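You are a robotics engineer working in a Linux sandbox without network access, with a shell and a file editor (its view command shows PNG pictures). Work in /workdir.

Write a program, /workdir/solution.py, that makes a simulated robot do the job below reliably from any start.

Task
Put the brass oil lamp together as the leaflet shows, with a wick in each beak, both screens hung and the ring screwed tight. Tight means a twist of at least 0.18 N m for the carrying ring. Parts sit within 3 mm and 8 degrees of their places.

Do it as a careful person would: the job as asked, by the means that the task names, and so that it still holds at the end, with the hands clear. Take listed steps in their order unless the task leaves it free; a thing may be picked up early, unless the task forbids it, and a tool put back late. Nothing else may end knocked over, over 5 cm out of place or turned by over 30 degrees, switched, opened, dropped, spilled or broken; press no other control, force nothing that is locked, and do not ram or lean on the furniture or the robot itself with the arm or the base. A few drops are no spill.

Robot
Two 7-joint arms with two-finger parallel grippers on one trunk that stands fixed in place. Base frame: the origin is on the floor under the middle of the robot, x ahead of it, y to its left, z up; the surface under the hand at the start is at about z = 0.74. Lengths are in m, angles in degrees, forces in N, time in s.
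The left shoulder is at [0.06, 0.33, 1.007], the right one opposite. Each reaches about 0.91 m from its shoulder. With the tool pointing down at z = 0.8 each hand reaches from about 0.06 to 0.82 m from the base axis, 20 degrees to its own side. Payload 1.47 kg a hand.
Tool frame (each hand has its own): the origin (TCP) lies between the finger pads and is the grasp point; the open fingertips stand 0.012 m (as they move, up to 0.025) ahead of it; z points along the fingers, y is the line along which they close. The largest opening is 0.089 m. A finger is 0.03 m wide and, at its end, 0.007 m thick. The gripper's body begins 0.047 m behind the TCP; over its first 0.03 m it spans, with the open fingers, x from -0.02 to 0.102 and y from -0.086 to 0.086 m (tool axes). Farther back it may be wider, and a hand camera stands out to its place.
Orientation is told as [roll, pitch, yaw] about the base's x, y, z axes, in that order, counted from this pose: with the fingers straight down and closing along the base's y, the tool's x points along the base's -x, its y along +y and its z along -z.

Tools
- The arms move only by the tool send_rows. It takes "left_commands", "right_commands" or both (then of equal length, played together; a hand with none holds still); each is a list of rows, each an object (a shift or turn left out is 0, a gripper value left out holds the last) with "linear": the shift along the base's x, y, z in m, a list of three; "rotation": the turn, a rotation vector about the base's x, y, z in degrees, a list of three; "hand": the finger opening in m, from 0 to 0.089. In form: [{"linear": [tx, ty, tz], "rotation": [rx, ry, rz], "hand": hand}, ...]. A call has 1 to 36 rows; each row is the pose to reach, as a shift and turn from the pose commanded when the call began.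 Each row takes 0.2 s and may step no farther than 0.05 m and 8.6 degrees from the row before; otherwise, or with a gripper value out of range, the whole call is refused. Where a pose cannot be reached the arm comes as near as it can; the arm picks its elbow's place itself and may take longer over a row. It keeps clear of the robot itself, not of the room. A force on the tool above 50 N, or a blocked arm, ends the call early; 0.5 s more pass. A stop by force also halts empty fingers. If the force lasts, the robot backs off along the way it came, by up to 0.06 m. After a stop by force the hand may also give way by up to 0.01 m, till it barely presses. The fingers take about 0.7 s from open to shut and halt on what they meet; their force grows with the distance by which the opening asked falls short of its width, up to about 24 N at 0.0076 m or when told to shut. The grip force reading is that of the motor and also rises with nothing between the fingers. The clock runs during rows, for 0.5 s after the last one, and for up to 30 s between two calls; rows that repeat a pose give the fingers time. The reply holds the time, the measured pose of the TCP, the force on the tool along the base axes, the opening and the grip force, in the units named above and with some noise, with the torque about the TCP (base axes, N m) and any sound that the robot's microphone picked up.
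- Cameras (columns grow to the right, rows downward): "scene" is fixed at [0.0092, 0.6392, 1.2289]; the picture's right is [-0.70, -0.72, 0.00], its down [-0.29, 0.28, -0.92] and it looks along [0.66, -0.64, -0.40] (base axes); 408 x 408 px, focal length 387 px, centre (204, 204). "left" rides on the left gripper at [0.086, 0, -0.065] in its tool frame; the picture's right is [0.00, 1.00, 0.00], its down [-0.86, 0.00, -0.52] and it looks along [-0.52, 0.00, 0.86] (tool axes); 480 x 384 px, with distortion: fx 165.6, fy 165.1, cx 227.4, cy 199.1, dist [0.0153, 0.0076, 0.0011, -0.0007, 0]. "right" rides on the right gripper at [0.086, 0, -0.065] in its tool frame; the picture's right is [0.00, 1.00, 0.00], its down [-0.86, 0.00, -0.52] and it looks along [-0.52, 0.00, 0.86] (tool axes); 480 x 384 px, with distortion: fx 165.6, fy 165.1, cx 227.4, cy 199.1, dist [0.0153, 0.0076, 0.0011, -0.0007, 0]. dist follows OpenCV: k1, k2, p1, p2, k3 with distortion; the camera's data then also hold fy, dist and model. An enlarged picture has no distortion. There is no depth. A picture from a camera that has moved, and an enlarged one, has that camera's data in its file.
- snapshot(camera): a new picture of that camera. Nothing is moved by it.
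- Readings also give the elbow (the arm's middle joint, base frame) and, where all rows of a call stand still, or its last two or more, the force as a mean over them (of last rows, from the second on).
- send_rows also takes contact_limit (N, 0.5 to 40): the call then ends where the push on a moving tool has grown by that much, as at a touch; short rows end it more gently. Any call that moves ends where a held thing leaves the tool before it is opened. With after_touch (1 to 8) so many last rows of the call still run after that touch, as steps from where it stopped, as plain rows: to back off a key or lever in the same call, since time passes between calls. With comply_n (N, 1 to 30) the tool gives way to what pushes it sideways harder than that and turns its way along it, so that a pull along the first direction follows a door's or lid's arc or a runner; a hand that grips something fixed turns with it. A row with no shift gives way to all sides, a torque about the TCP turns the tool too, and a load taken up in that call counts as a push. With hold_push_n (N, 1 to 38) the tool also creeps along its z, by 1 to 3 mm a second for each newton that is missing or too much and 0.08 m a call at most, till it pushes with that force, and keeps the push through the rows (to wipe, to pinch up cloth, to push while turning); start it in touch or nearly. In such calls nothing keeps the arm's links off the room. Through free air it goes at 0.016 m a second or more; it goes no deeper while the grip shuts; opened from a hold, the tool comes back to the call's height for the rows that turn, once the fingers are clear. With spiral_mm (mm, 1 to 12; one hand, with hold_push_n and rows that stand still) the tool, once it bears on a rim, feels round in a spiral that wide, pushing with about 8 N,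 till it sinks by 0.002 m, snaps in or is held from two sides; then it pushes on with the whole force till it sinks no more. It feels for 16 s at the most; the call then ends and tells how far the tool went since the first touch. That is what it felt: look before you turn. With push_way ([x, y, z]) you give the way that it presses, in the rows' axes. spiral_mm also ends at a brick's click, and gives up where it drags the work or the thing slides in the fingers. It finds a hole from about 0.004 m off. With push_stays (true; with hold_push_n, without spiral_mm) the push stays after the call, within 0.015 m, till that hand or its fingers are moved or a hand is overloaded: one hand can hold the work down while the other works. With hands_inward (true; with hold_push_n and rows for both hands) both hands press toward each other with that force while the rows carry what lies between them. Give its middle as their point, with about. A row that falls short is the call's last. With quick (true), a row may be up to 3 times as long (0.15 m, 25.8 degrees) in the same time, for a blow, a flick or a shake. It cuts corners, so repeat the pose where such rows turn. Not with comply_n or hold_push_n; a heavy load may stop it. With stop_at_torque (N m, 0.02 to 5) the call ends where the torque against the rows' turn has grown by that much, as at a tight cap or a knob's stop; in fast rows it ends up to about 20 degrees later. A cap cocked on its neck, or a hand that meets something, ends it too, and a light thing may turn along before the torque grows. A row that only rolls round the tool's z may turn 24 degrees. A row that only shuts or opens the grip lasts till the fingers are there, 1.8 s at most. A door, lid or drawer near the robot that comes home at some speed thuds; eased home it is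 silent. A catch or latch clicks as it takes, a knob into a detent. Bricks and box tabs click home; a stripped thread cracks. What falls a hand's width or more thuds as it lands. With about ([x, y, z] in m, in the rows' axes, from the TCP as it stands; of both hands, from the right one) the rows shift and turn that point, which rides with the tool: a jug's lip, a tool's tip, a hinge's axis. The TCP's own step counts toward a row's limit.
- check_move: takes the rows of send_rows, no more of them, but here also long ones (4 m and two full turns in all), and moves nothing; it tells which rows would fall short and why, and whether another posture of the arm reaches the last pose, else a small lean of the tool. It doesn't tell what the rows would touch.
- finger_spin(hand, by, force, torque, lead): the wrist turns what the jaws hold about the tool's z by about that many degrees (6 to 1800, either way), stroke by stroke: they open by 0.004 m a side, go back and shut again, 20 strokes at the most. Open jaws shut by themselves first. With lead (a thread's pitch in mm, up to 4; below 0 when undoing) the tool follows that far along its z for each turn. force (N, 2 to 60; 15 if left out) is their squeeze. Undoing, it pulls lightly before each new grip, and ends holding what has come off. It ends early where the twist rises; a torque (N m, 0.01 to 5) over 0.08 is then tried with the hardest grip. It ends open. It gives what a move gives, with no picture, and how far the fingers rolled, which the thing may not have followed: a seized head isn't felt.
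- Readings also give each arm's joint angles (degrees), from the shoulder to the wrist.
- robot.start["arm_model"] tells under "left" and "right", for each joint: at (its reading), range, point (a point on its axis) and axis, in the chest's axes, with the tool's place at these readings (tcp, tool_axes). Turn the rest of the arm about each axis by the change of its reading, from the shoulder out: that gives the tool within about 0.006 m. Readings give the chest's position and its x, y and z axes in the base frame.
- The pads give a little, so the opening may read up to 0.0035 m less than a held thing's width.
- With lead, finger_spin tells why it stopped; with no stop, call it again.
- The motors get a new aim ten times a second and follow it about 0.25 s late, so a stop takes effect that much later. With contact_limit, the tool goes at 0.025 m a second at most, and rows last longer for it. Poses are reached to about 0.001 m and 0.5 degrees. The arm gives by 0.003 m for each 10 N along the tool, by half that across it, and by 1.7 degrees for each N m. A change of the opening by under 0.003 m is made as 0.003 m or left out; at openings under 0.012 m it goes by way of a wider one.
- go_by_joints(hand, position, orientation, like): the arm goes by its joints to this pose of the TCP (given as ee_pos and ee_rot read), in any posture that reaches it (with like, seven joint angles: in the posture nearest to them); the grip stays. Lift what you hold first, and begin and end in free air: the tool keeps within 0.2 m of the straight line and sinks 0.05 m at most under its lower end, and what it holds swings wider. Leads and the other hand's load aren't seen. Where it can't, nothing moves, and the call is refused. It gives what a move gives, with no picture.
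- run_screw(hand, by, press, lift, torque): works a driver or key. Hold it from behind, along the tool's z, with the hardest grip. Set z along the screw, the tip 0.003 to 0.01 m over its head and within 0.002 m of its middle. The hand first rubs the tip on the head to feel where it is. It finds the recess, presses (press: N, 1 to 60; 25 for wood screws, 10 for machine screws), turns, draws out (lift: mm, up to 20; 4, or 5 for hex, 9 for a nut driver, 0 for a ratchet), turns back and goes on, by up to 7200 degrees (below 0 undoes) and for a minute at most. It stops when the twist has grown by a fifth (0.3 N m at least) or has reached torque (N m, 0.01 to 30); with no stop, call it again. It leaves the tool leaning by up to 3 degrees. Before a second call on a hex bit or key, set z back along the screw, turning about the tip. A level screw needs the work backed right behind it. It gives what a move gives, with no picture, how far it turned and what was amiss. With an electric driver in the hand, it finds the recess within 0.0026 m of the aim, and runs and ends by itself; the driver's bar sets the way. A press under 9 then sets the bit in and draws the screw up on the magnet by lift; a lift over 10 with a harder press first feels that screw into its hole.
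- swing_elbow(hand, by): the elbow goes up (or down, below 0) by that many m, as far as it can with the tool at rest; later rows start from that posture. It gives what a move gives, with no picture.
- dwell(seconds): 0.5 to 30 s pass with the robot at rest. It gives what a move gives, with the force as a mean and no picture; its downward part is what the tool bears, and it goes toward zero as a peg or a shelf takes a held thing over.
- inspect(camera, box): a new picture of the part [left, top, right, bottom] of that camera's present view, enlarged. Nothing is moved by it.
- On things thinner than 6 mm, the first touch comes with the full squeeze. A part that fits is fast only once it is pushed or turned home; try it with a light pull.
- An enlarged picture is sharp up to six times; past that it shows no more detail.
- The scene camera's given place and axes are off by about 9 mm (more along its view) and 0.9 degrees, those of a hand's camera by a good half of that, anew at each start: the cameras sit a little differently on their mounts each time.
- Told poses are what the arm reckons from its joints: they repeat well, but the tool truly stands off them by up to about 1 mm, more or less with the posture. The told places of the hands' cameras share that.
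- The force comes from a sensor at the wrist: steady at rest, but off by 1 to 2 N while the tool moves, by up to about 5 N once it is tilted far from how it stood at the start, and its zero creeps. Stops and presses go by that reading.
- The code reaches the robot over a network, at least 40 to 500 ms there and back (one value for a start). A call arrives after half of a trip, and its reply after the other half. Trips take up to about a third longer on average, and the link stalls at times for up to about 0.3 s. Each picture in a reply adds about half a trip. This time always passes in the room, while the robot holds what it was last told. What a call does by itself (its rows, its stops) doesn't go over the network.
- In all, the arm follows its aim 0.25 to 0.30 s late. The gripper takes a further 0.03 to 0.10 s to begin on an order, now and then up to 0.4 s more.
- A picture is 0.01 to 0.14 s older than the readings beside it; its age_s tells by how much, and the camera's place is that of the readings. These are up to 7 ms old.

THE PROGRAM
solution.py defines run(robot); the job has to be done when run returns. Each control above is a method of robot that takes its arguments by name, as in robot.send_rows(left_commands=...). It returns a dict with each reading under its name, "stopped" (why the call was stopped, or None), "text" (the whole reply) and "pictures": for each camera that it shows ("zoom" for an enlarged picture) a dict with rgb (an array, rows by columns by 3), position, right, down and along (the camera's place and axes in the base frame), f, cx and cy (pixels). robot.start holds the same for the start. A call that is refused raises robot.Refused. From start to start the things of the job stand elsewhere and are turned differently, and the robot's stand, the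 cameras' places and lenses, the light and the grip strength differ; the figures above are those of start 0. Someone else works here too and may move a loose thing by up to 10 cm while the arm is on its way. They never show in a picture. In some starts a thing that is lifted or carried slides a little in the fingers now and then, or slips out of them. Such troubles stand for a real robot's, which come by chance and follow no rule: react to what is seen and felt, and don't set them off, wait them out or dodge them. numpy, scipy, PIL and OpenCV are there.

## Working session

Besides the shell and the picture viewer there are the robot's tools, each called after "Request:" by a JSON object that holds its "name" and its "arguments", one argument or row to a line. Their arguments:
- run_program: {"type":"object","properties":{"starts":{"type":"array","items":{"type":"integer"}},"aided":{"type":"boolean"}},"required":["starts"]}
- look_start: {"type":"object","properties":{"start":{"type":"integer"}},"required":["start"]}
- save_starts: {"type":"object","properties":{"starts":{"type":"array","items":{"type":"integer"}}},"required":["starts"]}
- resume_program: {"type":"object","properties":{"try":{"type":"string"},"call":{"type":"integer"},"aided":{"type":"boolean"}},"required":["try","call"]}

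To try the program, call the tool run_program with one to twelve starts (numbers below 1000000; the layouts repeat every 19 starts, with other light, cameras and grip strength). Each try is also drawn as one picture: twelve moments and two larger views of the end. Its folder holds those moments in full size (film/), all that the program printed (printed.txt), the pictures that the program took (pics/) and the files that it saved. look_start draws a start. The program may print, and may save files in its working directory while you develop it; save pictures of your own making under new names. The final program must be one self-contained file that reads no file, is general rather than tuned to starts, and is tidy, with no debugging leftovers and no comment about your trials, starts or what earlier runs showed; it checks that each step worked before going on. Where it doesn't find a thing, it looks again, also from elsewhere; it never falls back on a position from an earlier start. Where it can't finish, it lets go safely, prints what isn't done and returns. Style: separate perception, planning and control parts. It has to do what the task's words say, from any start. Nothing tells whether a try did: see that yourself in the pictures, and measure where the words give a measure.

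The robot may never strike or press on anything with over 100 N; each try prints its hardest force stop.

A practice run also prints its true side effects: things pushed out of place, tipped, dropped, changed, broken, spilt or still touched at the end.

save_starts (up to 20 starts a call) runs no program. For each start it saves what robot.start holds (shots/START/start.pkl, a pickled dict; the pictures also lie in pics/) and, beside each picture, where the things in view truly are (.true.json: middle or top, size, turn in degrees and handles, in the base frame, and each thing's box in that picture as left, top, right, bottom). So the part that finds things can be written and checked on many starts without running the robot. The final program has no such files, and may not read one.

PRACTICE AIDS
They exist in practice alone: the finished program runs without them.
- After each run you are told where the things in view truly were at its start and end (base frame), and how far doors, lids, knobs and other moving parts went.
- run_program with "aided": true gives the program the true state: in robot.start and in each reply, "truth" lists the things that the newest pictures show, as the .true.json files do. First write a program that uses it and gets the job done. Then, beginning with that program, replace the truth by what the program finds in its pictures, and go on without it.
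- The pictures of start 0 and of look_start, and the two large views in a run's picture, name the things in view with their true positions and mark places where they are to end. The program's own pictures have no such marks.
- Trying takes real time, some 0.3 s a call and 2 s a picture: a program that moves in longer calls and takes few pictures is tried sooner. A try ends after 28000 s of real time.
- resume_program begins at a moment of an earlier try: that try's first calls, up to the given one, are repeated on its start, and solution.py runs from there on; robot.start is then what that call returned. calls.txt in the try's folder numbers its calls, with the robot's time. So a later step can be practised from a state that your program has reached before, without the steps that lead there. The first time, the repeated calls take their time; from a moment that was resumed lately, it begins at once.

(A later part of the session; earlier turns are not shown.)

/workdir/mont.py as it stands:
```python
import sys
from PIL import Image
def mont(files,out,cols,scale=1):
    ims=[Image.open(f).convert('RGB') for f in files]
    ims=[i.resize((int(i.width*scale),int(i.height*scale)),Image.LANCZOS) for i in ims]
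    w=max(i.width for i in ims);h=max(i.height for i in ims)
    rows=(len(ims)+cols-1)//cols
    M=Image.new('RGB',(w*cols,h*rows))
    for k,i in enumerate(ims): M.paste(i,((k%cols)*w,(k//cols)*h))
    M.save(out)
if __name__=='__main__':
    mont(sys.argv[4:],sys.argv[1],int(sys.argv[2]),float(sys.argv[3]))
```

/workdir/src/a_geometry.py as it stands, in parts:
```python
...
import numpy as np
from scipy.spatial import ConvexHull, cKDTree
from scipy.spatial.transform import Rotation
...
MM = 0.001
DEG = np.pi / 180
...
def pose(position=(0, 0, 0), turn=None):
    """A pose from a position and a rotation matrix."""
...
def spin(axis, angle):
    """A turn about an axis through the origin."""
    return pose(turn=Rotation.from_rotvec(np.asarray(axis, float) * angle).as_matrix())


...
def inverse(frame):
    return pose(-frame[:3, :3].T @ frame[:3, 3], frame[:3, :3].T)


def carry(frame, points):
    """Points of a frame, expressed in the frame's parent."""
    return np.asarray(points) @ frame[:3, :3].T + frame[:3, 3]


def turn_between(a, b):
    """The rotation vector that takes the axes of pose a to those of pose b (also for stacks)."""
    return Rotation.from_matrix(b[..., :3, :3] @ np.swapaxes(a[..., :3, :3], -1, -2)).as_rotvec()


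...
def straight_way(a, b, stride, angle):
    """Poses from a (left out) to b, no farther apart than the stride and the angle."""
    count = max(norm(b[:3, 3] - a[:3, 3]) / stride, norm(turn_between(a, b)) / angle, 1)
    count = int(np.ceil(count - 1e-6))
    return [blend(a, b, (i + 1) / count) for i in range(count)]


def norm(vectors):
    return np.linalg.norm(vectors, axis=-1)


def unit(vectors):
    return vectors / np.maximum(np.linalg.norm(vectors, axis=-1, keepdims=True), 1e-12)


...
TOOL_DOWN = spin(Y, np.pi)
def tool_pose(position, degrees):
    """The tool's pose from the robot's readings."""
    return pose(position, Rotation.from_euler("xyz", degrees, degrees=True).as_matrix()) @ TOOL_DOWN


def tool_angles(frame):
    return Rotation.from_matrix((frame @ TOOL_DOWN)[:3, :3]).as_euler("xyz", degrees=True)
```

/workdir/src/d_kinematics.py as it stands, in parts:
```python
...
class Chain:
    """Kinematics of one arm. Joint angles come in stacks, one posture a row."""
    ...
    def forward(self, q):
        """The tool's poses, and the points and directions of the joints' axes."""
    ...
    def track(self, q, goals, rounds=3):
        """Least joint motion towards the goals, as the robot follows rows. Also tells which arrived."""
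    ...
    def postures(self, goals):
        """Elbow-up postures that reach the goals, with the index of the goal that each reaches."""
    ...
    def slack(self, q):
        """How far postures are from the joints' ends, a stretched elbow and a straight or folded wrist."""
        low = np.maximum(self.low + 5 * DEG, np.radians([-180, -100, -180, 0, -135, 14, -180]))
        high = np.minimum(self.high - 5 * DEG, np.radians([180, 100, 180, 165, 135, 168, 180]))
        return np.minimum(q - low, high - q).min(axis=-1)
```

```bash
cd /workdir; sed -i 's/np.radians(\[-180, -100, -180, 0, -135, 14, -180\])/np.radians([-180, -100, -180, 36, -135, 6, -180])/; s/np.radians(\[180, 100, 180, 165, 135, 168, 180\])/np.radians([180, 100, 180, 169, 135, 168, 180])/' src/d_kinematics.py
cat >> src/d_kinematics.py <<'E'
    def spheres(self, q):
        """Spheres (x, y, z, radius) that cover the arm from its shoulder to its flange."""
        tools, points, axes = self.forward(q)
        shoulder, upper, elbow, wrist, hub = (points[:, i] for i in (0, 2, 3, 4, 6))
        forearm = wrist - 0.17 * axes[:, 4] * np.sign(np.sum(axes[:, 4] * (wrist - elbow), axis=1))[:, None]
        flange = tools[:, :3, 3] - 0.17 * tools[:, :3, 2]
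        spheres = []
        for a, b, radii in ((shoulder, upper, (0.105, 0.095, 0.07, 0.07)), (elbow, forearm, (0.092, 0.088, 0.07)),
                            (forearm, wrist, (0.055, 0.055, 0.06, 0.068)), (wrist, hub, (0.068, 0.052, 0.052)),
                            (hub, flange, (0.052, 0.047, 0.047))):
            for i, radius in enumerate(radii):
                spheres.append(np.c_[a + (b - a) * i / (len(radii) - 1), np.full(len(a), radius)])
        return tools, np.stack(spheres, axis=1)

    def column(self):
        return np.array([[*(self.shoulder - drop * Z), 0.07] for drop in (0.08, 0.14, 0.2, 0.26)])


def fingertip(opening):
    """How far the fingertips stand ahead of the tool's origin."""
    return np.sqrt(0.055 ** 2 - (opening / 2 - 0.009) ** 2) - 0.0302


def hand_boxes(opening):
    """The gripper as boxes in the tool's frame: their poses and half sizes. The pads come first."""
    half, tip = opening / 2 / MM, fingertip(opening) / MM
    finger = [(16, half, half + 7, tip - 41, tip), (9, half + 7, half + 14, tip - 45, tip - 6),
              (14, half + 2, half + 24, tip - 62, tip - 41), (8, half + 18, half + 47, tip - 98, tip - 54),
              (14, 13 + max(half - 11, 0) / 2, half + 14, -50, tip - 50)]
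    spans = [((-x, x), sorted((side * y0, side * y1)), (z0, z1)) for x, y0, y1, z0, z1 in finger for side in (1, -1)]
    spans += [((-23, 23), (-51, 51), (-62, -47)), ((-28, 28), (-51, 51), (-90, -62)),
              ((-36, 36), (-50, 50), (-150, -90)), ((-56, -28), (-17, 17), (-116, -79))]
    spans = np.array(spans) * MM
    poses = [pose(middle) for middle in spans.mean(axis=2)]
    poses += [pose((0.088, 0, -0.079)) @ spin(Y, -31 * DEG), pose((0.056, 0, -0.103)) @ spin(Y, -33 * DEG)]
    halves = np.vstack([np.diff(spans)[..., 0] / 2, (0.015, 0.015, 0.015), (0.028, 0.007, 0.005)])
    return np.array(poses), halves


CORNERS = np.array(list(itertools.product((-1, 1), repeat=3)))
HAND_SPHERES = np.array([(0, 0, -0.115, 0.065), (0, 0.04, -0.06, 0.05), (0, -0.04, -0.06, 0.05), (0, 0.035, -0.005, 0.035),
                         (0, -0.035, -0.005, 0.035), (0.088, 0, -0.079, 0.028), (0.055, 0, -0.1, 0.025)])


def hand_spheres(tools):
    centres = np.einsum("nij,kj->nki", tools[:, :3, :3], HAND_SPHERES[:, :3]) + tools[:, None, :3, 3]
    return np.concatenate([centres, np.tile(HAND_SPHERES[:, 3:], (len(tools), 1, 1))], axis=2)


class Space:
    """The room as one arm meets it. Gaps are distances to the nearest obstacle, counted up to AMPLE."""

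    AMPLE = 0.03

    def __init__(self, chain, table, things, other_arm):
        self.chain, self.table, self.other_arm = chain, table, other_arm
        self.things = things.astype(np.float32)
        cells = np.unique(np.round(things[:, :3] / 0.025), axis=0, return_index=True)[1]
        self.coarse = np.vstack([things[cells] + (0, 0, 0, 0.012), other_arm])

    def room_gap(self, points):
        walls = np.minimum(points[..., 1] - self.table.right, self.table.back - points[..., 0]) - 0.012
        return np.minimum(points[..., 2] - self.table.top, walls)

    def hand_gap(self, tools, boxes):
        """The gap between the gripper's boxes and the things, the table and the walls, for each tool pose."""
        poses, halves = boxes
        corners = np.concatenate([carry(frame, CORNERS * half) for frame, half in zip(poses, halves)])
        low, high = corners.min(axis=0) - self.AMPLE, corners.max(axis=0) + self.AMPLE
        gaps = self.room_gap(corners @ np.swapaxes(tools[:, :3, :3], 1, 2) + tools[:, None, :3, 3]).min(axis=1)
        gaps = np.minimum(gaps, self.AMPLE)
        turns = np.concatenate(poses[:, :3, :3], axis=1).astype(np.float32)
        shifts = np.einsum("bi,bij->bj", poses[:, :3, 3], poses[:, :3, :3]).astype(np.float32)
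        middles = tools[:, :3, 3]
        near = np.all((self.things[:, :3] > middles.min(axis=0) - 0.2) & (self.things[:, :3] < middles.max(axis=0) + 0.2), axis=1)
        things = self.things[near]
        for i in np.flatnonzero(gaps > -0.005):
            local = (things[:, :3] - middles[i].astype(np.float32)) @ tools[i, :3, :3].astype(np.float32)
            inside = np.all((local > low) & (local < high), axis=1)
            if inside.any():
                beyond = abs((local[inside] @ turns).reshape(-1, len(poses), 3) - shifts) - halves.astype(np.float32)
                reach = np.sqrt((np.maximum(beyond, 0) ** 2).sum(axis=2).min(axis=1))
                gaps[i] = min(gaps[i], (reach - things[inside, 3]).min())
        return gaps

    def arm_gap(self, q):
        """The gap between the arm's links and everything else, the robot included, for each posture."""
        tools, links = self.chain.spheres(q)
        hand = hand_spheres(tools)
        own = np.concatenate([links[:, :4], np.tile(self.chain.column(), (len(links), 1, 1))], axis=1)
        gaps = [(self.room_gap(links[..., :3]) - links[..., 3]).min(axis=1), sphere_gap(links[:, 2:], self.coarse),
                sphere_gap(hand, self.other_arm) - 0.01, sphere_gap(links, self.other_arm) - 0.01,
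                sphere_gap(np.concatenate([hand, links[:, 10:]], axis=1), own) + 0.02,
                sphere_gap(hand[:, 5:], links[:, 5:10]) + 0.01]
        return np.minimum(np.min(gaps, axis=0), self.AMPLE)


def sphere_gap(a, b):
    """The least gap between two sets of spheres, for each set of the stack a."""
    squares = (a[..., :3] ** 2).sum(-1)[..., None] + (b[..., :3] ** 2).sum(-1)[..., None, :]
    distances = np.sqrt(np.maximum(squares - 2 * a[..., :3] @ np.swapaxes(b[..., :3], -1, -2), 0))
    return (distances - a[..., 3:] - b[..., None, :, 3]).min(axis=(1, 2))


def joint_way(a, b, stride=2.5 * DEG):
    """Postures along the straight way in joint space; the outer joints move the hand less."""
    count = int(np.max(abs(b - a) * (1, 1, 0.8, 0.8, 0.5, 0.5, 0.3)) / stride) + 2
    return np.linspace(a, b, count)


def effort(a, b):
    return norm((b - a) * (1, 1, 0.8, 0.8, 0.5, 0.5, 0.35))


def plan_travel(space, start, goal, boxes):
    """Postures that lead from start to goal by straight joint moves through free space, or None."""
    chain = space.chain
    ends = np.array([start, goal])
    tools = chain.forward(ends)[0]
    hand_ends, arm_ends = space.hand_gap(tools, boxes), space.arm_gap(ends)

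    def free(a, b):
        way = joint_way(a, b)
        way_tools = chain.forward(way)[0]
        apart = norm(way_tools[:, None, :3, 3] - tools[:, :3, 3])
        need = np.minimum((hand_ends - 0.002 + 0.25 * apart).min(axis=1), 0.025)
        return (np.all(space.arm_gap(way) > min(arm_ends.min() - 0.004, 0.005))
                and np.all(space.hand_gap(way_tools, boxes) > need))

    if free(start, goal):
        return [goal]
    seeds = np.array([start, goal, (2 * start + goal) / 3, (start + 2 * goal) / 3])
    seed_tools = chain.forward(seeds)[0]
    nodes, random = [start, goal], np.random.default_rng(0)
    for height in (0.12, 0.2, 0.28, 0.36):
        for pull in (0, 0.12):
            lifted = seed_tools.copy()
            lifted[:, 2, 3] = np.maximum(lifted[:, 2, 3], space.table.top + height)
            lifted[:, :3, 3] -= pull * unit((lifted[:, :3, 3] - chain.shoulder) * (1, 1, 0))
            nodes.extend(chain.track(seeds, lifted, rounds=8)[0])
    upright = np.radians([0, -10, 0, 100, 0, 85, 0]) + seeds * (1, 0, 1, 0, 0, 0, 1)
    nodes.extend(upright)
    nodes.extend(upright[random.integers(4, size=40)] + random.normal(size=(40, 7)) * 0.35)
    nodes = np.array(nodes)
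    usable = (chain.slack(nodes) > -3 * DEG) & (space.arm_gap(nodes) > 0.005)
    usable &= space.hand_gap(chain.forward(nodes)[0], boxes) > 0.02
    nodes = np.vstack([ends, nodes[2:][usable[2:]]])
    costs, proven = effort(nodes[:, None], nodes) + 0.25, set()
    for _ in range(150):
        route = cheapest_route(costs)
        if route is None:
            return None
        for leg in zip(route, route[1:]):
            if leg not in proven and not free(*nodes[list(leg)]):
                costs[leg] = costs[leg[::-1]] = np.inf
                break
            proven.add(leg)
        else:
            return list(nodes[route[1:]])
    return None


def cheapest_route(costs):
    """The cheapest sequence of nodes from node 0 to node 1, or None."""
    before = shortest_path(costs, indices=0, return_predecessors=True)[1]
    route = [1]
    while route[0] > 0:
        route.insert(0, int(before[route[0]]))
    return route if route[0] == 0 else None

E
sed -i 's/^from scipy.spatial import ConvexHull, cKDTree/from scipy.sparse.csgraph import shortest_path\nfrom scipy.spatial import ConvexHull, cKDTree/' src/a_geometry.py
cat > dev/xbot.py <<'E'
import pickle,time
np.set_printoptions(precision=4,suppress=True,linewidth=200)
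class Tab:
    def __init__(s,**k): s.__dict__.update(k)
MOUNT=np.eye(4); MOUNT[:3,3]=(.0862,0,-.0642); MOUNT[:3,:3]=np.array([[0,1,0],[-.856,0,-.517],[-.517,0,.856]]).T
MOUNT[:3,:3]=Rotation.from_matrix(MOUNT[:3,:3]).as_matrix()
def cam_pose(target,dist,az,el,off=0):
    d=np.array([np.cos(el)*np.cos(az),np.cos(el)*np.sin(az),-np.sin(el)])
    T=spin(Z,az)@spin(Y,el+off-58.87*DEG)@TOOL_DOWN
    return pose(np.array(target)-d*dist-T[:3,:3]@MOUNT[:3,3])@T
class XBot:
    def __init__(s,robot):
        s.r=robot; s.last=robot.start; s.log=[]
        s.ch={h:Chain(robot.start['arm_model'][h],pose(robot.start['chest position'])) for h in('left','right')}
        s.cmd={h:s.tool(h) for h in s.ch}; s.open={h:.089 for h in s.ch}; s.truth=[]; s.skip=None
    def world(s,truth):
        s.truth=truth
        ws=[t for t in truth if t['name']=='wick stand'][0]['centre']
        s.table=Tab(top=.74,right=round((ws[1]-.35)/.05)*.05,back=round((ws[0]-.022)/.05)*.05-.06+.72)
    def find(s,name): return [np.array(t['centre']) for t in s.truth if t['name']==name]
    def space(s,h):
        P=[]
        for t in s.truth:
            if t['name']==s.skip: continue
            c=np.array(t['centre']); z=np.array(t['size'])/2
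            if t['name']=='lamp foot':
                P+=[[c[0],c[1],k,.005] for k in np.arange(.74,.947,.004)]; c=c*(1,1,0)+(0,0,.755); z=np.array([.06,.06,.012])
            if t['tilt']: z=np.array([.03,.03,.015]) if t['name']!='wick holder' else np.array([.017,.017,.008]); c=c+(0,0,.008)
            g=np.stack(np.meshgrid(*[np.linspace(-a,a,int(a/.004)+2) for a in z]),-1).reshape(-1,3)
            P+=np.c_[carry(pose(c)@spin(Z,t['yaw']*DEG),g),np.full(len(g),.002)].tolist()
        P+=[[s.table.back-.27+.55*k,y,.74+k,.02] for k in np.arange(0,.27,.02) for y in s.table.right+np.arange(.04,.58,.02)]
        o='left' if h=='right' else 'right'
        T,L=s.ch[o].spheres(s.q(o))
        return Space(s.ch[h],s.table,np.array(P),np.vstack([L[0],hand_spheres(T)[0],s.ch[o].column()]))
    def q(s,h): return np.radians(s.last[h+'_joint angles'])
    def tool(s,h): return tool_pose(s.last[h+'_ee_pos'],s.last[h+'_ee_rot'])
    def go(s,h,goals,need=.008):
        sp=s.space(h); c=s.ch[h]; B=hand_boxes(s.open[h]); goals=np.array(goals).reshape(-1,4,4)
        q,i=c.postures(goals); q2,ok=c.track(np.tile(s.q(h),(len(goals),1)),goals,16); ok&=c.slack(q2)>0
        q=np.vstack([q,q2[ok]]); i=np.r_[i,np.flatnonzero(ok)]
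        if not len(q): print('unreachable',goals[0][:3,3]); return False
        hg=sp.hand_gap(goals,B)[i]; ag=sp.arm_gap(q)
        cost=effort(s.q(h),q)*.5+abs(q[:,4])*.5+np.maximum(0,.4-c.slack(q))*3+(.03-ag)*30+i*.3
        for k in [k for k in np.argsort(cost) if hg[k]>need and ag[k]>0][:3]:
            way=plan_travel(sp,s.q(h),q[k],B)
            if way is None: continue
            for w in way:
                T=c.forward(w)[0][0]
                try: s.last=s.r.go_by_joints(hand=h,position=T[:3,3].tolist(),orientation=tool_angles(T).tolist(),like=np.degrees(w).tolist())
                except s.r.Refused as e: print('REFUSED',e,np.degrees(s.q(h)),np.degrees(w)); break
                s.cmd[h]=T
                if s.last['stopped'] or abs(s.q(h)-w).max()>.03: print('GO',s.last['stopped'],np.degrees(s.q(h)-w),np.degrees(w))
            else: return True
        print('no way',goals[0][:3,3],hg.max(),ag.max()); return False
    def line(s,h,T=None,hand=None,step=.03,ang=8,hold=0,**kw):
        a=s.cmd[h]; T=a if T is None else T
        W=straight_way(a,T,step,ang*DEG)+[T]*hold
        rows=[dict(linear=(w[:3,3]-a[:3,3]).tolist(),rotation=np.degrees(turn_between(a,w)).tolist(),**({} if hand is None else {'hand':hand})) for w in W]
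        s.last=s.r.send_rows(**{h+'_commands':rows},**kw); s.cmd[h]=T
        if hand is not None: s.open[h]=hand
        if s.last['stopped'] or norm(s.tool(h)[:3,3]-T[:3,3])>.003: print('LINE',s.last['stopped'],s.tool(h)[:3,3]-T[:3,3]); s.cmd[h]=s.tool(h)
        return s.last
    def shot(s,h,box,name=None):
        r=s.r.inspect(camera=h,box=[int(round(b)) for b in box]); z=r['pictures']['zoom']
        s.log.append(dict(name=name,hand=h,pic=z,tool=s.tool(h),gap=s.last[h+'_finger_gap'],q=s.q(h),truth=r.get('truth'),box=box))
        if name: cv2.imwrite(name+'.png',z['rgb'][::-1,::-1,::-1])
    def zoom(s,h,P,half,name=None,cam=None):
        q=carry(inverse(s.tool(h)@MOUNT),P); u=227.4+165.6*q[0]/q[2]; v=199.1+165.1*q[1]/q[2]
        w=max(half/q[2]*165.6*1.25,40); hh=w*.8
        u=np.clip(u,w,480-w); v=np.clip(v,hh,384-hh)
        s.shot(h,[u-w,v-hh,u+w,v+hh],name)
    def view(s,h,name,P,half,d,az,el,spread=(0,)):
        if s.go(h,[cam_pose(P,d,(az+k)*DEG,el*DEG) for k in spread]): s.zoom(h,P,half,name)
    def save(s): pickle.dump(s.log,open('log.pkl','wb'))
E
cat > dev/truth.py <<'E'
import json
def truth(s):
    T={}
    for c in ['scene','left','right']:
        for t in json.load(open(f'/workdir/shots/{s%19}/pics/000_{c}.true.json'))['things']: T[(t['name'],tuple(t['centre']))]={k:t[k] for k in('name','centre','size','yaw','tilt')}
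    return [t for t in T.values()]
E
cat > dev/e1.py <<'E'
def run(robot):
    b=XBot(robot); b.world([t for t in robot.start['truth'] if t['name']!='leaflet']); print(len(b.truth),robot.start['truth'][0])
    S=(0,15,-15,30,-30)
    def many(h,n,name,half,vs,dz=0,k=0):
        for i,(d,az,el) in enumerate(vs): b.view(h,f'{n}{i}',b.find(name)[k]+(0,0,dz),half,d,az,el,S)
    b.go('right',tool_pose([.35,-.4,1.1],[0,0,180]))
    many('left','font','oil font',.062,[(.17,90,90),(.2,-60,20),(.2,-15,20),(.17,-60,50)])
    many('left','dish','drip dish',.062,[(.17,-90,90),(.2,-60,16),(.17,-60,45)])
    many('left','cover','domed cover',.03,[(.17,-90,90),(.18,-30,17),(.17,-30,50)])
    many('left','bal','lamp baluster',.024,[(.17,-90,88),(.18,-40,15),(.17,-30,50)])
    many('left','bead','brass bead',.02,[(.17,-90,88),(.18,-90,18),(.17,-90,50)])
    many('left','tip','lamp foot',.018,[(.15,-60,88),(.15,-60,40),(.15,-50,0),(.15,-100,0)],dz=.093)
    many('left','foot','lamp foot',.064,[(.25,-50,18),(.25,-50,45)],dz=-.08)
    many('left','wick','wick holder',.02,[(.18,-50,16),(.15,-50,50)],k=int(np.argmax([p[1] for p in b.find('wick holder')])))
    b.save()
E
cat src/a_geometry.py src/d_kinematics.py dev/xbot.py dev/e1.py > solution.py
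```

```text
(no output)
```

Request:
{"name": "run_program", "arguments": {
  "starts": [13],
  "aided": true
}}

```text
start 13: the program ran to its end; ended at 94 s after 56 calls; force stops 0; side effects: none; picture: runs/009_start13/film.png
truly, at the start (base frame, m): lamp foot middle [0.728, -0.033, 0.844], turned 2.0 degrees; lamp baluster middle [0.46, 0.252, 0.759], turned 131.0 degrees; drip dish middle [0.581, 0.141, 0.75], turned -20.0 degrees; brass bead middle [0.419, 0.026, 0.75], turned 141.0 degrees; oil font middle [0.562, 0.368, 0.755], turned -115.0 degrees; wick holder middle [0.699, -0.162, 0.757], turned 161.0 degrees; wick holder middle [0.489, -0.008, 0.757], turned 73.0 degrees; wick holder middle [0.526, -0.101, 0.757], turned 39.0 degrees; wick holder middle [0.476, -0.157, 0.757], turned -149.0 degrees; domed cover middle [0.432, 0.168, 0.753], turned 20.0 degrees; screen arm middle [0.461, -0.497, 0.751], turned 172.0 degrees; lamp screen middle [0.542, -0.033, 0.746], turned -51.0 degrees; lamp screen middle [0.703, -0.447, 0.758], turned -61.0 degrees; carrying ring middle [0.735, -0.229, 0.748], turned 72.0 degrees; wick stand middle [0.422, -0.3, 0.753], turned -90.0 degrees; screen rest middle [0.637, -0.25, 0.772], turned -90.0 degrees
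truly, at the end (base frame, m): lamp foot middle [0.728, -0.033, 0.844], turned 2.0 degrees; lamp baluster middle [0.557, 0.231, 0.759], turned 134.0 degrees; drip dish middle [0.581, 0.141, 0.75], turned -20.0 degrees; brass bead middle [0.419, 0.026, 0.75], turned 141.0 degrees; oil font middle [0.562, 0.368, 0.755], turned -115.0 degrees; wick holder middle [0.699, -0.162, 0.757], turned 161.0 degrees; wick holder middle [0.489, -0.008, 0.757], turned 73.0 degrees; wick holder middle [0.526, -0.101, 0.757], turned 39.0 degrees; wick holder middle [0.476, -0.157, 0.757], turned -149.0 degrees; domed cover middle [0.432, 0.168, 0.753], turned 20.0 degrees; screen arm middle [0.461, -0.497, 0.751], turned 172.0 degrees; lamp screen middle [0.542, -0.033, 0.746], turned -51.0 degrees; lamp screen middle [0.703, -0.447, 0.758], turned -61.0 degrees; carrying ring middle [0.735, -0.229, 0.748], turned 72.0 degrees; screen rest middle [0.637, -0.25, 0.772], turned -90.0 degrees; wick stand middle [0.422, -0.3, 0.753], turned -90.0 degrees
16 {'name': 'lamp foot', 'centre': [0.728, -0.033, 0.844], 'size': [0.124, 0.124, 0.209], 'yaw': 2.0, 'tilt': 0, 'foot_top_z': [0.74, 0.949]}
GO None [-2.9244  1.1319  1.389   0.0995  1.4299 -0.7636 -1.7373] [ 37.1244 -43.8319 -31.589  124.7005 -21.3299  94.2636  11.5373]
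GO None [-1.8523 -0.2705  2.0637  0.109  -0.8103 -0.7155  0.5156] [   0.5523   28.1705  -23.8637  107.591    43.7103   67.4155 -137.0156]
GO None [ 1.7703  0.2842 -1.8508 -0.1029  0.4742  0.5316 -0.3371] [ -4.5703  16.5158 -23.8492 127.3029  60.3258  55.0684  48.3371]
GO None [-2.1561 -0.006   2.1112 -0.003   0.4767 -0.0441 -0.4049] [  6.9561   2.106  -23.0112 146.603   86.1233  27.6441  55.9049]
GO None [-3.2285 -1.3223  3.4139  0.1702 -0.4809 -1.4528 -0.3248] [ 53.7285  20.1223 -51.8139 135.2298  92.0809  48.0528  49.8248]
GO None [-2.4899 -0.5221  2.847  -0.0626 -1.3557  0.3724  1.1073] [ 71.5899  21.5221 -33.547  120.1626 -14.0443  62.2276 136.6927]
GO None [-1.9491  0.1768  1.7223 -0.0792  0.8429  0.8819 -0.7512] [ 37.3491 -17.5768 -19.7223 160.9792  70.2571  18.2181  83.9512]
GO None [-2.5127 -0.0084  2.5706  0.1035  0.3853 -0.2356 -0.2919] [ 21.8127  -5.5916   0.1294 150.7965   7.7147  26.8356 150.2919]
GO None [-11.6899   0.2405  11.4743  -0.081    0.4807   0.3285  -0.5953] [ 21.9899  -2.6405 -25.0743 139.581   27.0193  60.7715  79.8953]
GO None [-13.2885  -0.2709  13.2418   0.0146  -0.5307  -0.4281   0.2672] [ 16.3885   2.9709 -33.8418 147.9854  65.9307  51.3281  39.2328]
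GO None [ 2.2006 -0.0126 -2.2852  0.0766 -0.6332 -0.0956  0.3215] [ -2.4006  -6.4874  12.2852 150.3234   9.4332  27.9956 151.8785]
GO None [-3.8823 -0.1589  3.7584 -0.0627 -0.5721 -0.2419  0.3574] [ 50.0823   7.8589 -29.3584 142.9627  76.6721  42.7419  46.2426]
GO None [ 2.6843  0.2478 -2.7216 -0.1833  0.4625  0.3012 -0.1166] [ 59.8157   8.4522 -22.8784 133.8833  18.5375  34.2988 112.3166]
unreachable [ 0.7474 -0.0666  0.9889]
GO None [ 0.983  -0.759  -2.0447 -0.2308  1.8339  0.3946 -0.6267] [-13.183   44.059   51.1447  67.3308  21.8661  55.1054 108.7267]
GO None [ 0.8599 -1.7621 -2.483   0.0613  4.0228  0.0505 -2.02  ] [-24.9599  62.7621  66.483   74.2387   1.7772  45.5495 103.72  ]
GO None [-2.9539 -0.1224  2.9015  0.0304 -0.3027 -0.1967 -0.1663] [ 53.2539  10.8224 -21.9015 138.8696 106.2027  26.1967  49.0663]
```

```bash
cd /workdir; d=$(ls -d runs/*|tail -1); ls $d; cat $d/calls.txt | head -20
```

```text
bal0.png
bal1.png
bal2.png
bead0.png
bead1.png
bead2.png
calls.txt
cover0.png
cover1.png
cover2.png
dish0.png
dish1.png
dish2.png
film
film.png
font0.png
font1.png
font2.png
font3.png
foot0.png
foot1.png
log.pkl
pics
printed.txt
solution.py
tip1.png
tip2.png
tip3.png
wick0.png
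wick1.png
1 3.9 s go_by_joints
2 6.1 s go_by_joints
3 6.5 s inspect
4 9.2 s go_by_joints
5 12.7 s go_by_joints
6 13.1 s inspect
7 15.1 s go_by_joints
8 15.5 s inspect
9 18.2 s go_by_joints
10 18.7 s inspect
11 21.2 s go_by_joints
12 21.6 s inspect
13 23.7 s go_by_joints
14 26.1 s go_by_joints
15 26.5 s inspect
16 29.2 s go_by_joints
17 29.6 s inspect
18 31.9 s go_by_joints
19 32.4 s inspect
20 35.5 s go_by_joints
```

```bash
cd /workdir
d=runs/009_start13; python3 mont.py v/a.png 4 1 $d/font?.png $d/dish[12].png $d/cover[12].png $d/tip[12].png $d/foot0.png $d/bead1.png
```

```text
(no output)
```

View /workdir/v/a.png

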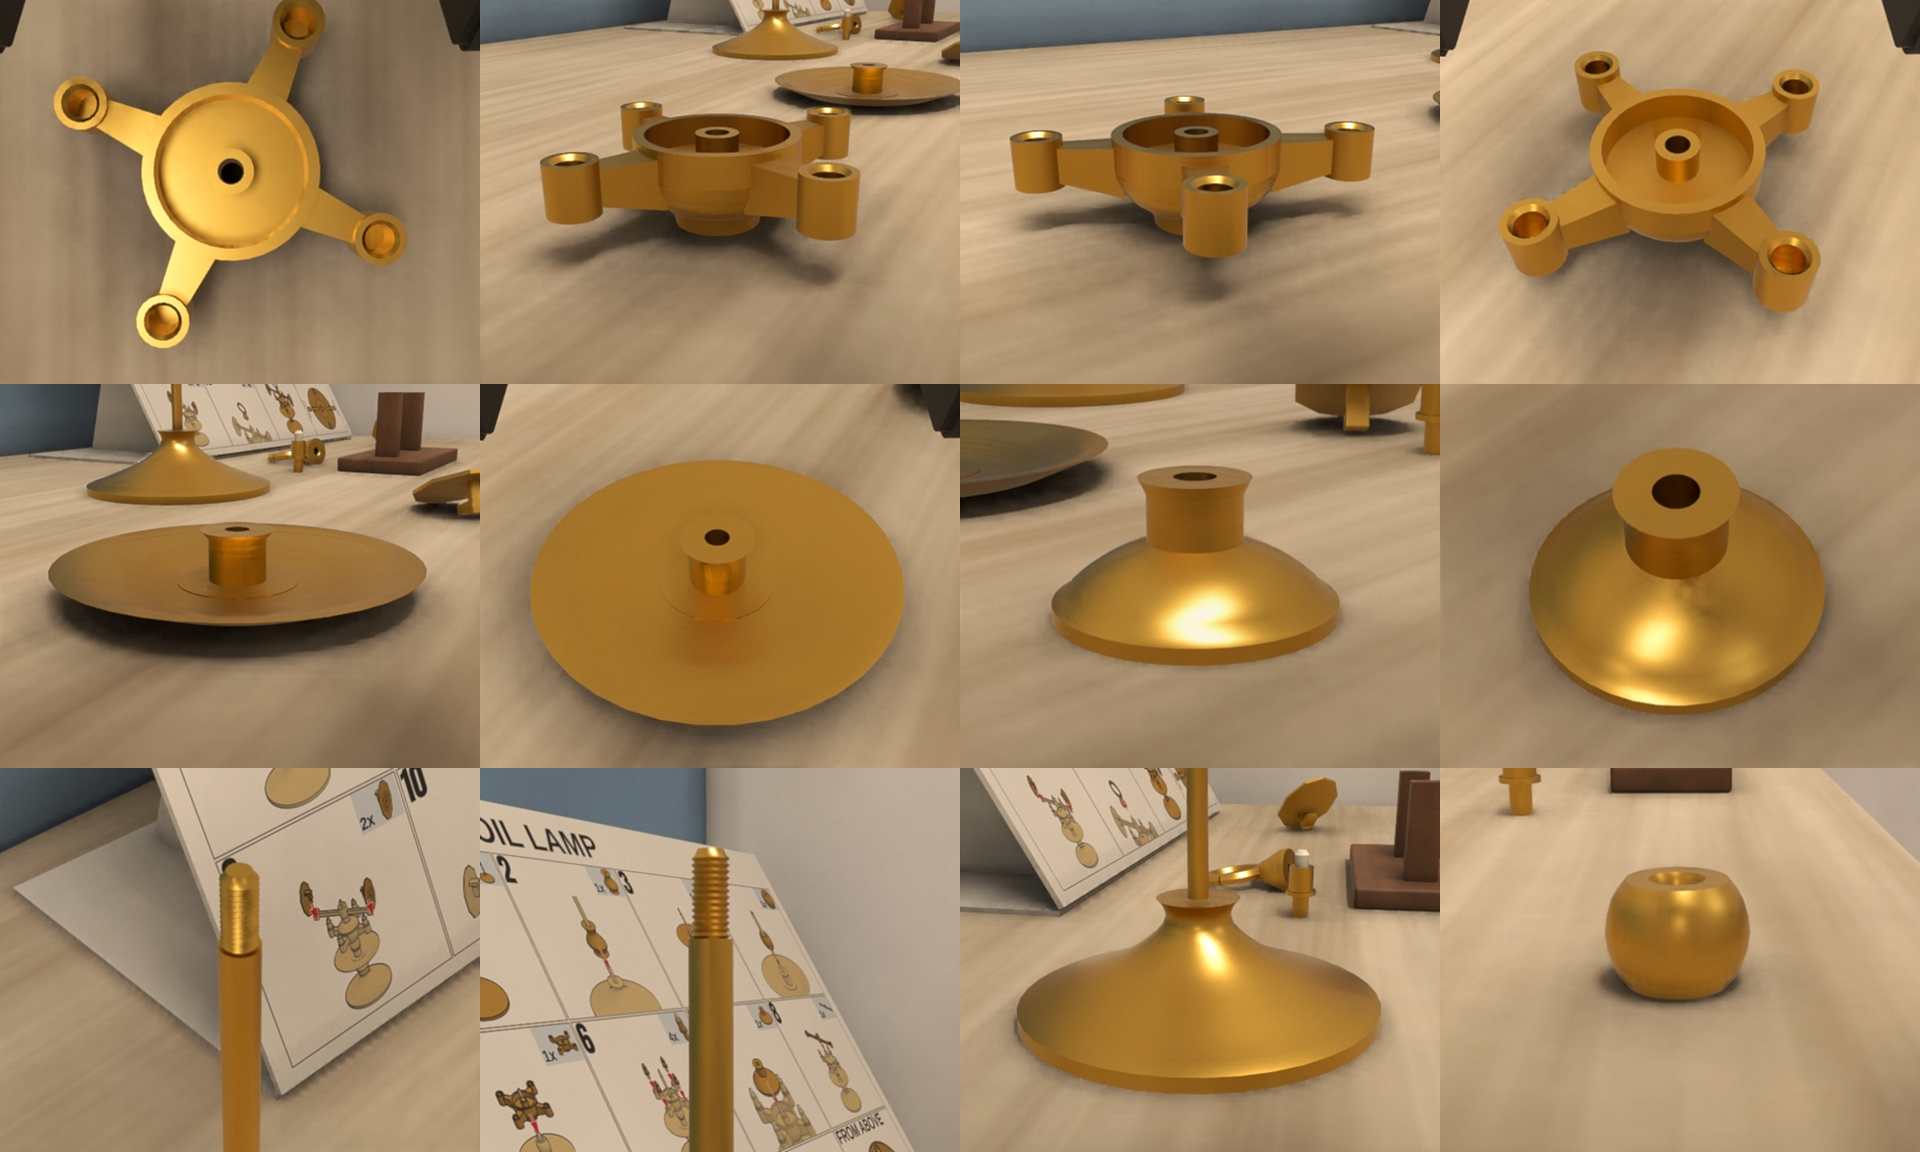

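```bash
cd /workdir; cat > dev/e1.py <<'E'
def run(robot):
    b=XBot(robot); T=robot.start['truth']
    b.truth=[]; b.table=Tab(top=.74,right=min(-.55,robot.start['right_elbow'][1]-.12),back=.9)
    b.go('left',[tool_pose([.40,.22,1.12],[0,0,y]) for y in(0,10)])
    b.go('right',[tool_pose([.40,-.22,1.12],[0,0,y]) for y in(0,-10)])
    r=robot.inspect(camera='right',box=[0,0,480,384]); 
    b.shot('left',[0,0,480,384]); b.shot('right',[0,0,480,384])
    U={}
    for t in T+b.log[0]['truth']+b.log[1]['truth']: U[t['name'],tuple(t['centre'])]=t
    b.world([t for t in U.values() if t['name']!='leaflet'])
    x0=b.table.back-.72; y0=b.table.right
    for h,y,s in(('left',y0+.86,1),('right',y0+.38,-1)):
        for x,yaw,el in((x0+.02,0,58),(x0+.24,15,48),(x0+.47,170,66),(x0+.30,180,59)):
            G=[]
            for dy in (0,10,20):
              for back in(0,.04,.08):
                T=spin(Z,s*(yaw+dy)*DEG)@spin(Y,(el-58.87)*DEG)@TOOL_DOWN
                G.append(pose(np.array([x-back,y,1.125])-T[:3,:3]@MOUNT[:3,3])@T)
            if b.go(h,G):
                b.shot(h,[27,70,227,230]); b.shot(h,[227,70,427,230])
        b.go(h,tool_pose([.32,s*.4,1.1],[0,0,180]))
    b.save()
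E
sed -i "s/if s.last\['stopped'\] or abs(s.q(h)-w).max()>.03/if s.last['stopped'] or abs(s.q(h)-w).max()>.3/" dev/xbot.py
cat src/a_geometry.py src/d_kinematics.py dev/xbot.py dev/e1.py > solution.py
```

```text
(no output)
```

Request:
{"name": "run_program", "arguments": {
  "starts": [0,4,5,6],
  "aided": true
}}

```text
start 0: the program ran to its end; ended at 33 s after 31 calls; force stops 0; side effects: none; picture: runs/010_start0/film.png
truly, at the start (base frame, m): lamp foot middle [0.744, -0.048, 0.844], turned -88.0 degrees; lamp baluster middle [0.87, 0.082, 0.759], turned 124.0 degrees; drip dish middle [0.667, 0.102, 0.75], turned -98.0 degrees; brass bead middle [0.64, -0.112, 0.75], turned 13.0 degrees; oil font middle [0.484, 0.035, 0.755], turned 56.0 degrees; wick holder middle [0.618, -0.514, 0.757], turned -165.0 degrees; wick holder middle [0.728, -0.139, 0.757], turned -88.0 degrees; wick holder middle [0.444, -0.466, 0.747], turned 17.0 degrees; wick holder middle [0.761, -0.381, 0.757], turned -130.0 degrees; domed cover middle [0.618, 0.414, 0.753], turned -74.0 degrees; screen arm middle [0.661, -0.472, 0.751], turned 175.0 degrees; lamp screen middle [0.555, -0.11, 0.746], turned 170.0 degrees; lamp screen middle [0.541, -0.205, 0.746], turned 154.0 degrees; carrying ring middle [0.601, -0.318, 0.748], turned 21.0 degrees; wick stand middle [0.46, -0.34, 0.753], turned -99.0 degrees; screen rest middle [0.687, -0.3, 0.772], turned -90.0 degrees
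truly, at the end (base frame, m): lamp foot middle [0.744, -0.048, 0.844], turned -88.0 degrees; lamp baluster middle [0.87, 0.082, 0.759], turned 124.0 degrees; drip dish middle [0.667, 0.102, 0.75], turned -98.0 degrees; brass bead middle [0.64, -0.112, 0.75], turned 13.0 degrees; oil font middle [0.484, 0.035, 0.755], turned 56.0 degrees; wick holder middle [0.618, -0.514, 0.757], turned -165.0 degrees; wick holder middle [0.728, -0.139, 0.757], turned -88.0 degrees; wick holder middle [0.444, -0.466, 0.747], turned 17.0 degrees; wick holder middle [0.761, -0.381, 0.757], turned -130.0 degrees; domed cover middle [0.618, 0.414, 0.753], turned -74.0 degrees; screen arm middle [0.661, -0.472, 0.751], turned 175.0 degrees; lamp screen middle [0.555, -0.11, 0.746], turned 170.0 degrees; lamp screen middle [0.541, -0.205, 0.746], turned 154.0 degrees; carrying ring middle [0.601, -0.318, 0.748], turned 21.0 degrees; wick stand middle [0.46, -0.34, 0.753], turned -99.0 degrees

start 4: the program ran to its end; ended at 29 s after 31 calls; force stops 0; side effects: none; picture: runs/010_start4/film.png
truly, at the start (base frame, m): lamp foot middle [0.598, -0.041, 0.844], turned -8.0 degrees; lamp baluster middle [0.628, 0.317, 0.759], turned -166.0 degrees; drip dish middle [0.53, 0.141, 0.75], turned -109.0 degrees; brass bead middle [0.703, 0.319, 0.75], turned 139.0 degrees; oil font middle [0.477, 0.369, 0.755], turned 53.0 degrees; wick holder middle [0.535, -0.207, 0.747], turned 101.0 degrees; wick holder middle [0.427, 0.017, 0.757], turned -37.0 degrees; wick holder middle [0.562, -0.255, 0.757], turned 162.0 degrees; wick holder middle [0.57, -0.314, 0.757], turned 168.0 degrees; domed cover middle [0.762, 0.155, 0.753], turned -156.0 degrees; screen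 arm middle [0.501, -0.499, 0.751], turned -107.0 degrees; lamp screen middle [0.653, -0.179, 0.76], turned 97.0 degrees; lamp screen middle [0.512, -0.173, 0.746], turned 93.0 degrees; carrying ring middle [0.588, -0.39, 0.748], turned -163.0 degrees; screen rest middle [0.637, -0.251, 0.772], turned -97.0 degrees; wick stand middle [0.422, -0.3, 0.753], turned -90.0 degrees
truly, at the end (base frame, m): lamp foot middle [0.598, -0.041, 0.844], turned -8.0 degrees; lamp baluster middle [0.628, 0.317, 0.759], turned -166.0 degrees; drip dish middle [0.53, 0.141, 0.75], turned -109.0 degrees; brass bead middle [0.703, 0.319, 0.75], turned 139.0 degrees; oil font middle [0.477, 0.369, 0.755], turned 53.0 degrees; wick holder middle [0.535, -0.207, 0.747], turned 101.0 degrees; wick holder middle [0.427, 0.017, 0.757], turned -37.0 degrees; wick holder middle [0.562, -0.255, 0.757], turned 162.0 degrees; wick holder middle [0.57, -0.314, 0.757], turned 168.0 degrees; domed cover middle [0.762, 0.155, 0.753], turned -156.0 degrees; screen arm middle [0.501, -0.499, 0.751], turned -107.0 degrees; lamp screen middle [0.653, -0.179, 0.76], turned 97.0 degrees; lamp screen middle [0.512, -0.173, 0.746], turned 93.0 degrees; carrying ring middle [0.588, -0.39, 0.748], turned -163.0 degrees; wick stand middle [0.422, -0.3, 0.753], turned -90.0 degrees

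start 5: the program ran to its end; ended at 33 s after 31 calls; force stops 0; side effects: none; picture: runs/010_start5/film.png
truly, at the start (base frame, m): lamp foot middle [0.502, 0.061, 0.844], turned -177.0 degrees; lamp baluster middle [0.389, 0.017, 0.759], turned 150.0 degrees; drip dish middle [0.347, 0.248, 0.75], turned 25.0 degrees; brass bead middle [0.227, 0.198, 0.75], turned 157.0 degrees; oil font middle [0.339, 0.436, 0.755], turned -112.0 degrees; wick holder middle [0.41, -0.169, 0.757], turned -102.0 degrees; wick holder middle [0.21, 0.111, 0.757], turned 107.0 degrees; wick holder middle [0.339, -0.063, 0.757], turned 28.0 degrees; domed cover middle [0.626, 0.225, 0.753], turned 94.0 degrees; screen arm middle [0.371, -0.224, 0.751], turned -90.0 degrees; lamp screen middle [0.461, -0.295, 0.746], turned 93.0 degrees; lamp screen middle [0.42, -0.392, 0.746], turned -67.0 degrees; carrying ring middle [0.35, -0.348, 0.748], turned -179.0 degrees; screen rest middle [0.487, -0.15, 0.772], turned -90.0 degrees; wick stand middle [0.272, -0.2, 0.753], turned -90.0 degrees; leaflet middle [0.727, -0.194, 0.873], turned -90.0 degrees
truly, at the end (base frame, m): lamp foot middle [0.502, 0.061, 0.844], turned -177.0 degrees; lamp baluster middle [0.389, 0.017, 0.759], turned 150.0 degrees; drip dish middle [0.347, 0.248, 0.75], turned 25.0 degrees; brass bead middle [0.227, 0.198, 0.75], turned 157.0 degrees; oil font middle [0.339, 0.436, 0.755], turned -112.0 degrees; wick holder middle [0.41, -0.169, 0.757], turned -102.0 degrees; wick holder middle [0.21, 0.111, 0.757], turned 107.0 degrees; wick holder middle [0.339, -0.063, 0.757], turned 28.0 degrees; wick holder middle [0.212, -0.258, 0.757], turned 77.0 degrees; domed cover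 middle [0.626, 0.225, 0.753], turned 94.0 degrees; screen arm middle [0.371, -0.224, 0.751], turned -90.0 degrees; lamp screen middle [0.461, -0.295, 0.746], turned 93.0 degrees; lamp screen middle [0.42, -0.392, 0.746], turned -67.0 degrees; carrying ring middle [0.35, -0.348, 0.748], turned -179.0 degrees; wick stand middle [0.272, -0.2, 0.753], turned -90.0 degrees

start 6: the program ran to its end; ended at 27 s after 31 calls; force stops 0; side effects: none; picture: runs/010_start6/film.png
truly, at the start (base frame, m): lamp foot middle [0.566, -0.114, 0.844], turned 144.0 degrees; lamp baluster middle [0.597, 0.03, 0.759], turned 35.0 degrees; drip dish middle [0.756, -0.015, 0.75], turned -171.0 degrees; brass bead middle [0.435, 0.003, 0.75], turned 138.0 degrees; oil font middle [0.416, 0.215, 0.755], turned 113.0 degrees; wick holder middle [0.498, -0.587, 0.757], turned 179.0 degrees; wick holder middle [0.546, -0.493, 0.757], turned -54.0 degrees; wick holder middle [0.38, -0.561, 0.757], turned -38.0 degrees; wick holder middle [0.515, -0.241, 0.757], turned 145.0 degrees; domed cover middle [0.629, 0.152, 0.753], turned 59.0 degrees; screen arm middle [0.41, -0.13, 0.751], turned 64.0 degrees; lamp screen middle [0.417, -0.282, 0.748], turned -45.0 degrees; lamp screen middle [0.576, -0.252, 0.746], turned 86.0 degrees; carrying ring middle [0.393, -0.257, 0.748], turned -102.0 degrees; wick stand middle [0.372, -0.401, 0.753], turned -90.0 degrees; screen rest middle [0.587, -0.35, 0.772], turned -90.0 degrees
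truly, at the end (base frame, m): lamp foot middle [0.566, -0.114, 0.844], turned 144.0 degrees; lamp baluster middle [0.597, 0.03, 0.759], turned 35.0 degrees; drip dish middle [0.756, -0.015, 0.75], turned -171.0 degrees; brass bead middle [0.435, 0.003, 0.75], turned 138.0 degrees; oil font middle [0.416, 0.215, 0.755], turned 113.0 degrees; wick holder middle [0.498, -0.587, 0.757], turned 179.0 degrees; wick holder middle [0.546, -0.493, 0.757], turned -54.0 degrees; wick holder middle [0.38, -0.561, 0.757], turned -38.0 degrees; wick holder middle [0.515, -0.241, 0.757], turned 145.0 degrees; domed cover middle [0.629, 0.152, 0.753], turned 59.0 degrees; screen arm middle [0.41, -0.13, 0.751], turned 64.0 degrees; lamp screen middle [0.417, -0.282, 0.748], turned -45.0 degrees; lamp screen middle [0.576, -0.252, 0.746], turned 86.0 degrees; carrying ring middle [0.393, -0.257, 0.748], turned -102.0 degrees; wick stand middle [0.372, -0.401, 0.753], turned -90.0 degrees; screen rest middle [0.587, -0.35, 0.772], turned -90.0 degrees
```

```bash
cd /workdir; ls -ld --time-style=full-iso runs/01*/log.pkl
```

```text
-rw-r--r-- 1 agent agent 10004746 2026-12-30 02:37:20.784127072 +0000 runs/010_start0/log.pkl
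-rw-r--r-- 1 agent agent 10006140 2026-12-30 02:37:21.884127023 +0000 runs/010_start4/log.pkl
-rw-r--r-- 1 agent agent 10005953 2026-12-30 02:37:20.648127079 +0000 runs/010_start5/log.pkl
-rw-r--r-- 1 agent agent 10006140 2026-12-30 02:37:15.052127330 +0000 runs/010_start6/log.pkl
```

```bash
cd /workdir
python3 - <<'E'
import pickle,cv2,numpy as np
np.set_printoptions(precision=2,suppress=True)
rows=[]
for s,k in ((0,12),(4,13),(6,15)):
    L=pickle.load(open(f'runs/010_start{s}/log.pkl','rb'))
    im=L[k]['pic']['rgb'].astype('f')
    print(s,[np.median(e['pic']['rgb'].reshape(-1,3),axis=0).astype(int).tolist() for e in L[2::2]])
    t=np.median(im[100:300,100:380].reshape(-1,3),axis=0)
    n=cv2.GaussianBlur(im,(0,0),.8)/t
    yel=(n[...,1]-n[...,2])/(n[...,1]+.15); red=(n[...,0]-n[...,1])/(n[...,1]+.15)
    g=lambda a:np.repeat(np.clip(a*255,0,255)[...,None],3,2)
    rows.append(np.hstack([im,g(yel*1.2+.3),g(red*2+.3),g((n[...,0]+n[...,1]-2*n[...,2])*.6+.3)]))
cv2.imwrite('v/a.png',np.vstack(rows)[...,::-1])
E
```

```text
0 [[180, 151, 115], [179, 153, 117], [198, 170, 134], [191, 164, 129], [170, 153, 124], [178, 159, 129], [221, 195, 157], [210, 185, 148]]
4 [[204, 177, 137], [185, 162, 126], [172, 151, 118], [199, 174, 135], [137, 118, 89], [140, 123, 94], [163, 141, 108], [166, 142, 107]]
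6 [[144, 132, 106], [147, 135, 110], [155, 144, 119], [157, 145, 118], [147, 127, 98], [164, 143, 110], [177, 153, 118], [185, 159, 120]][ WARN:0@0.192] global loadsave.cpp:1063 imwrite_ Unsupported depth image for selected encoder is fallbacked to CV_8U.
```

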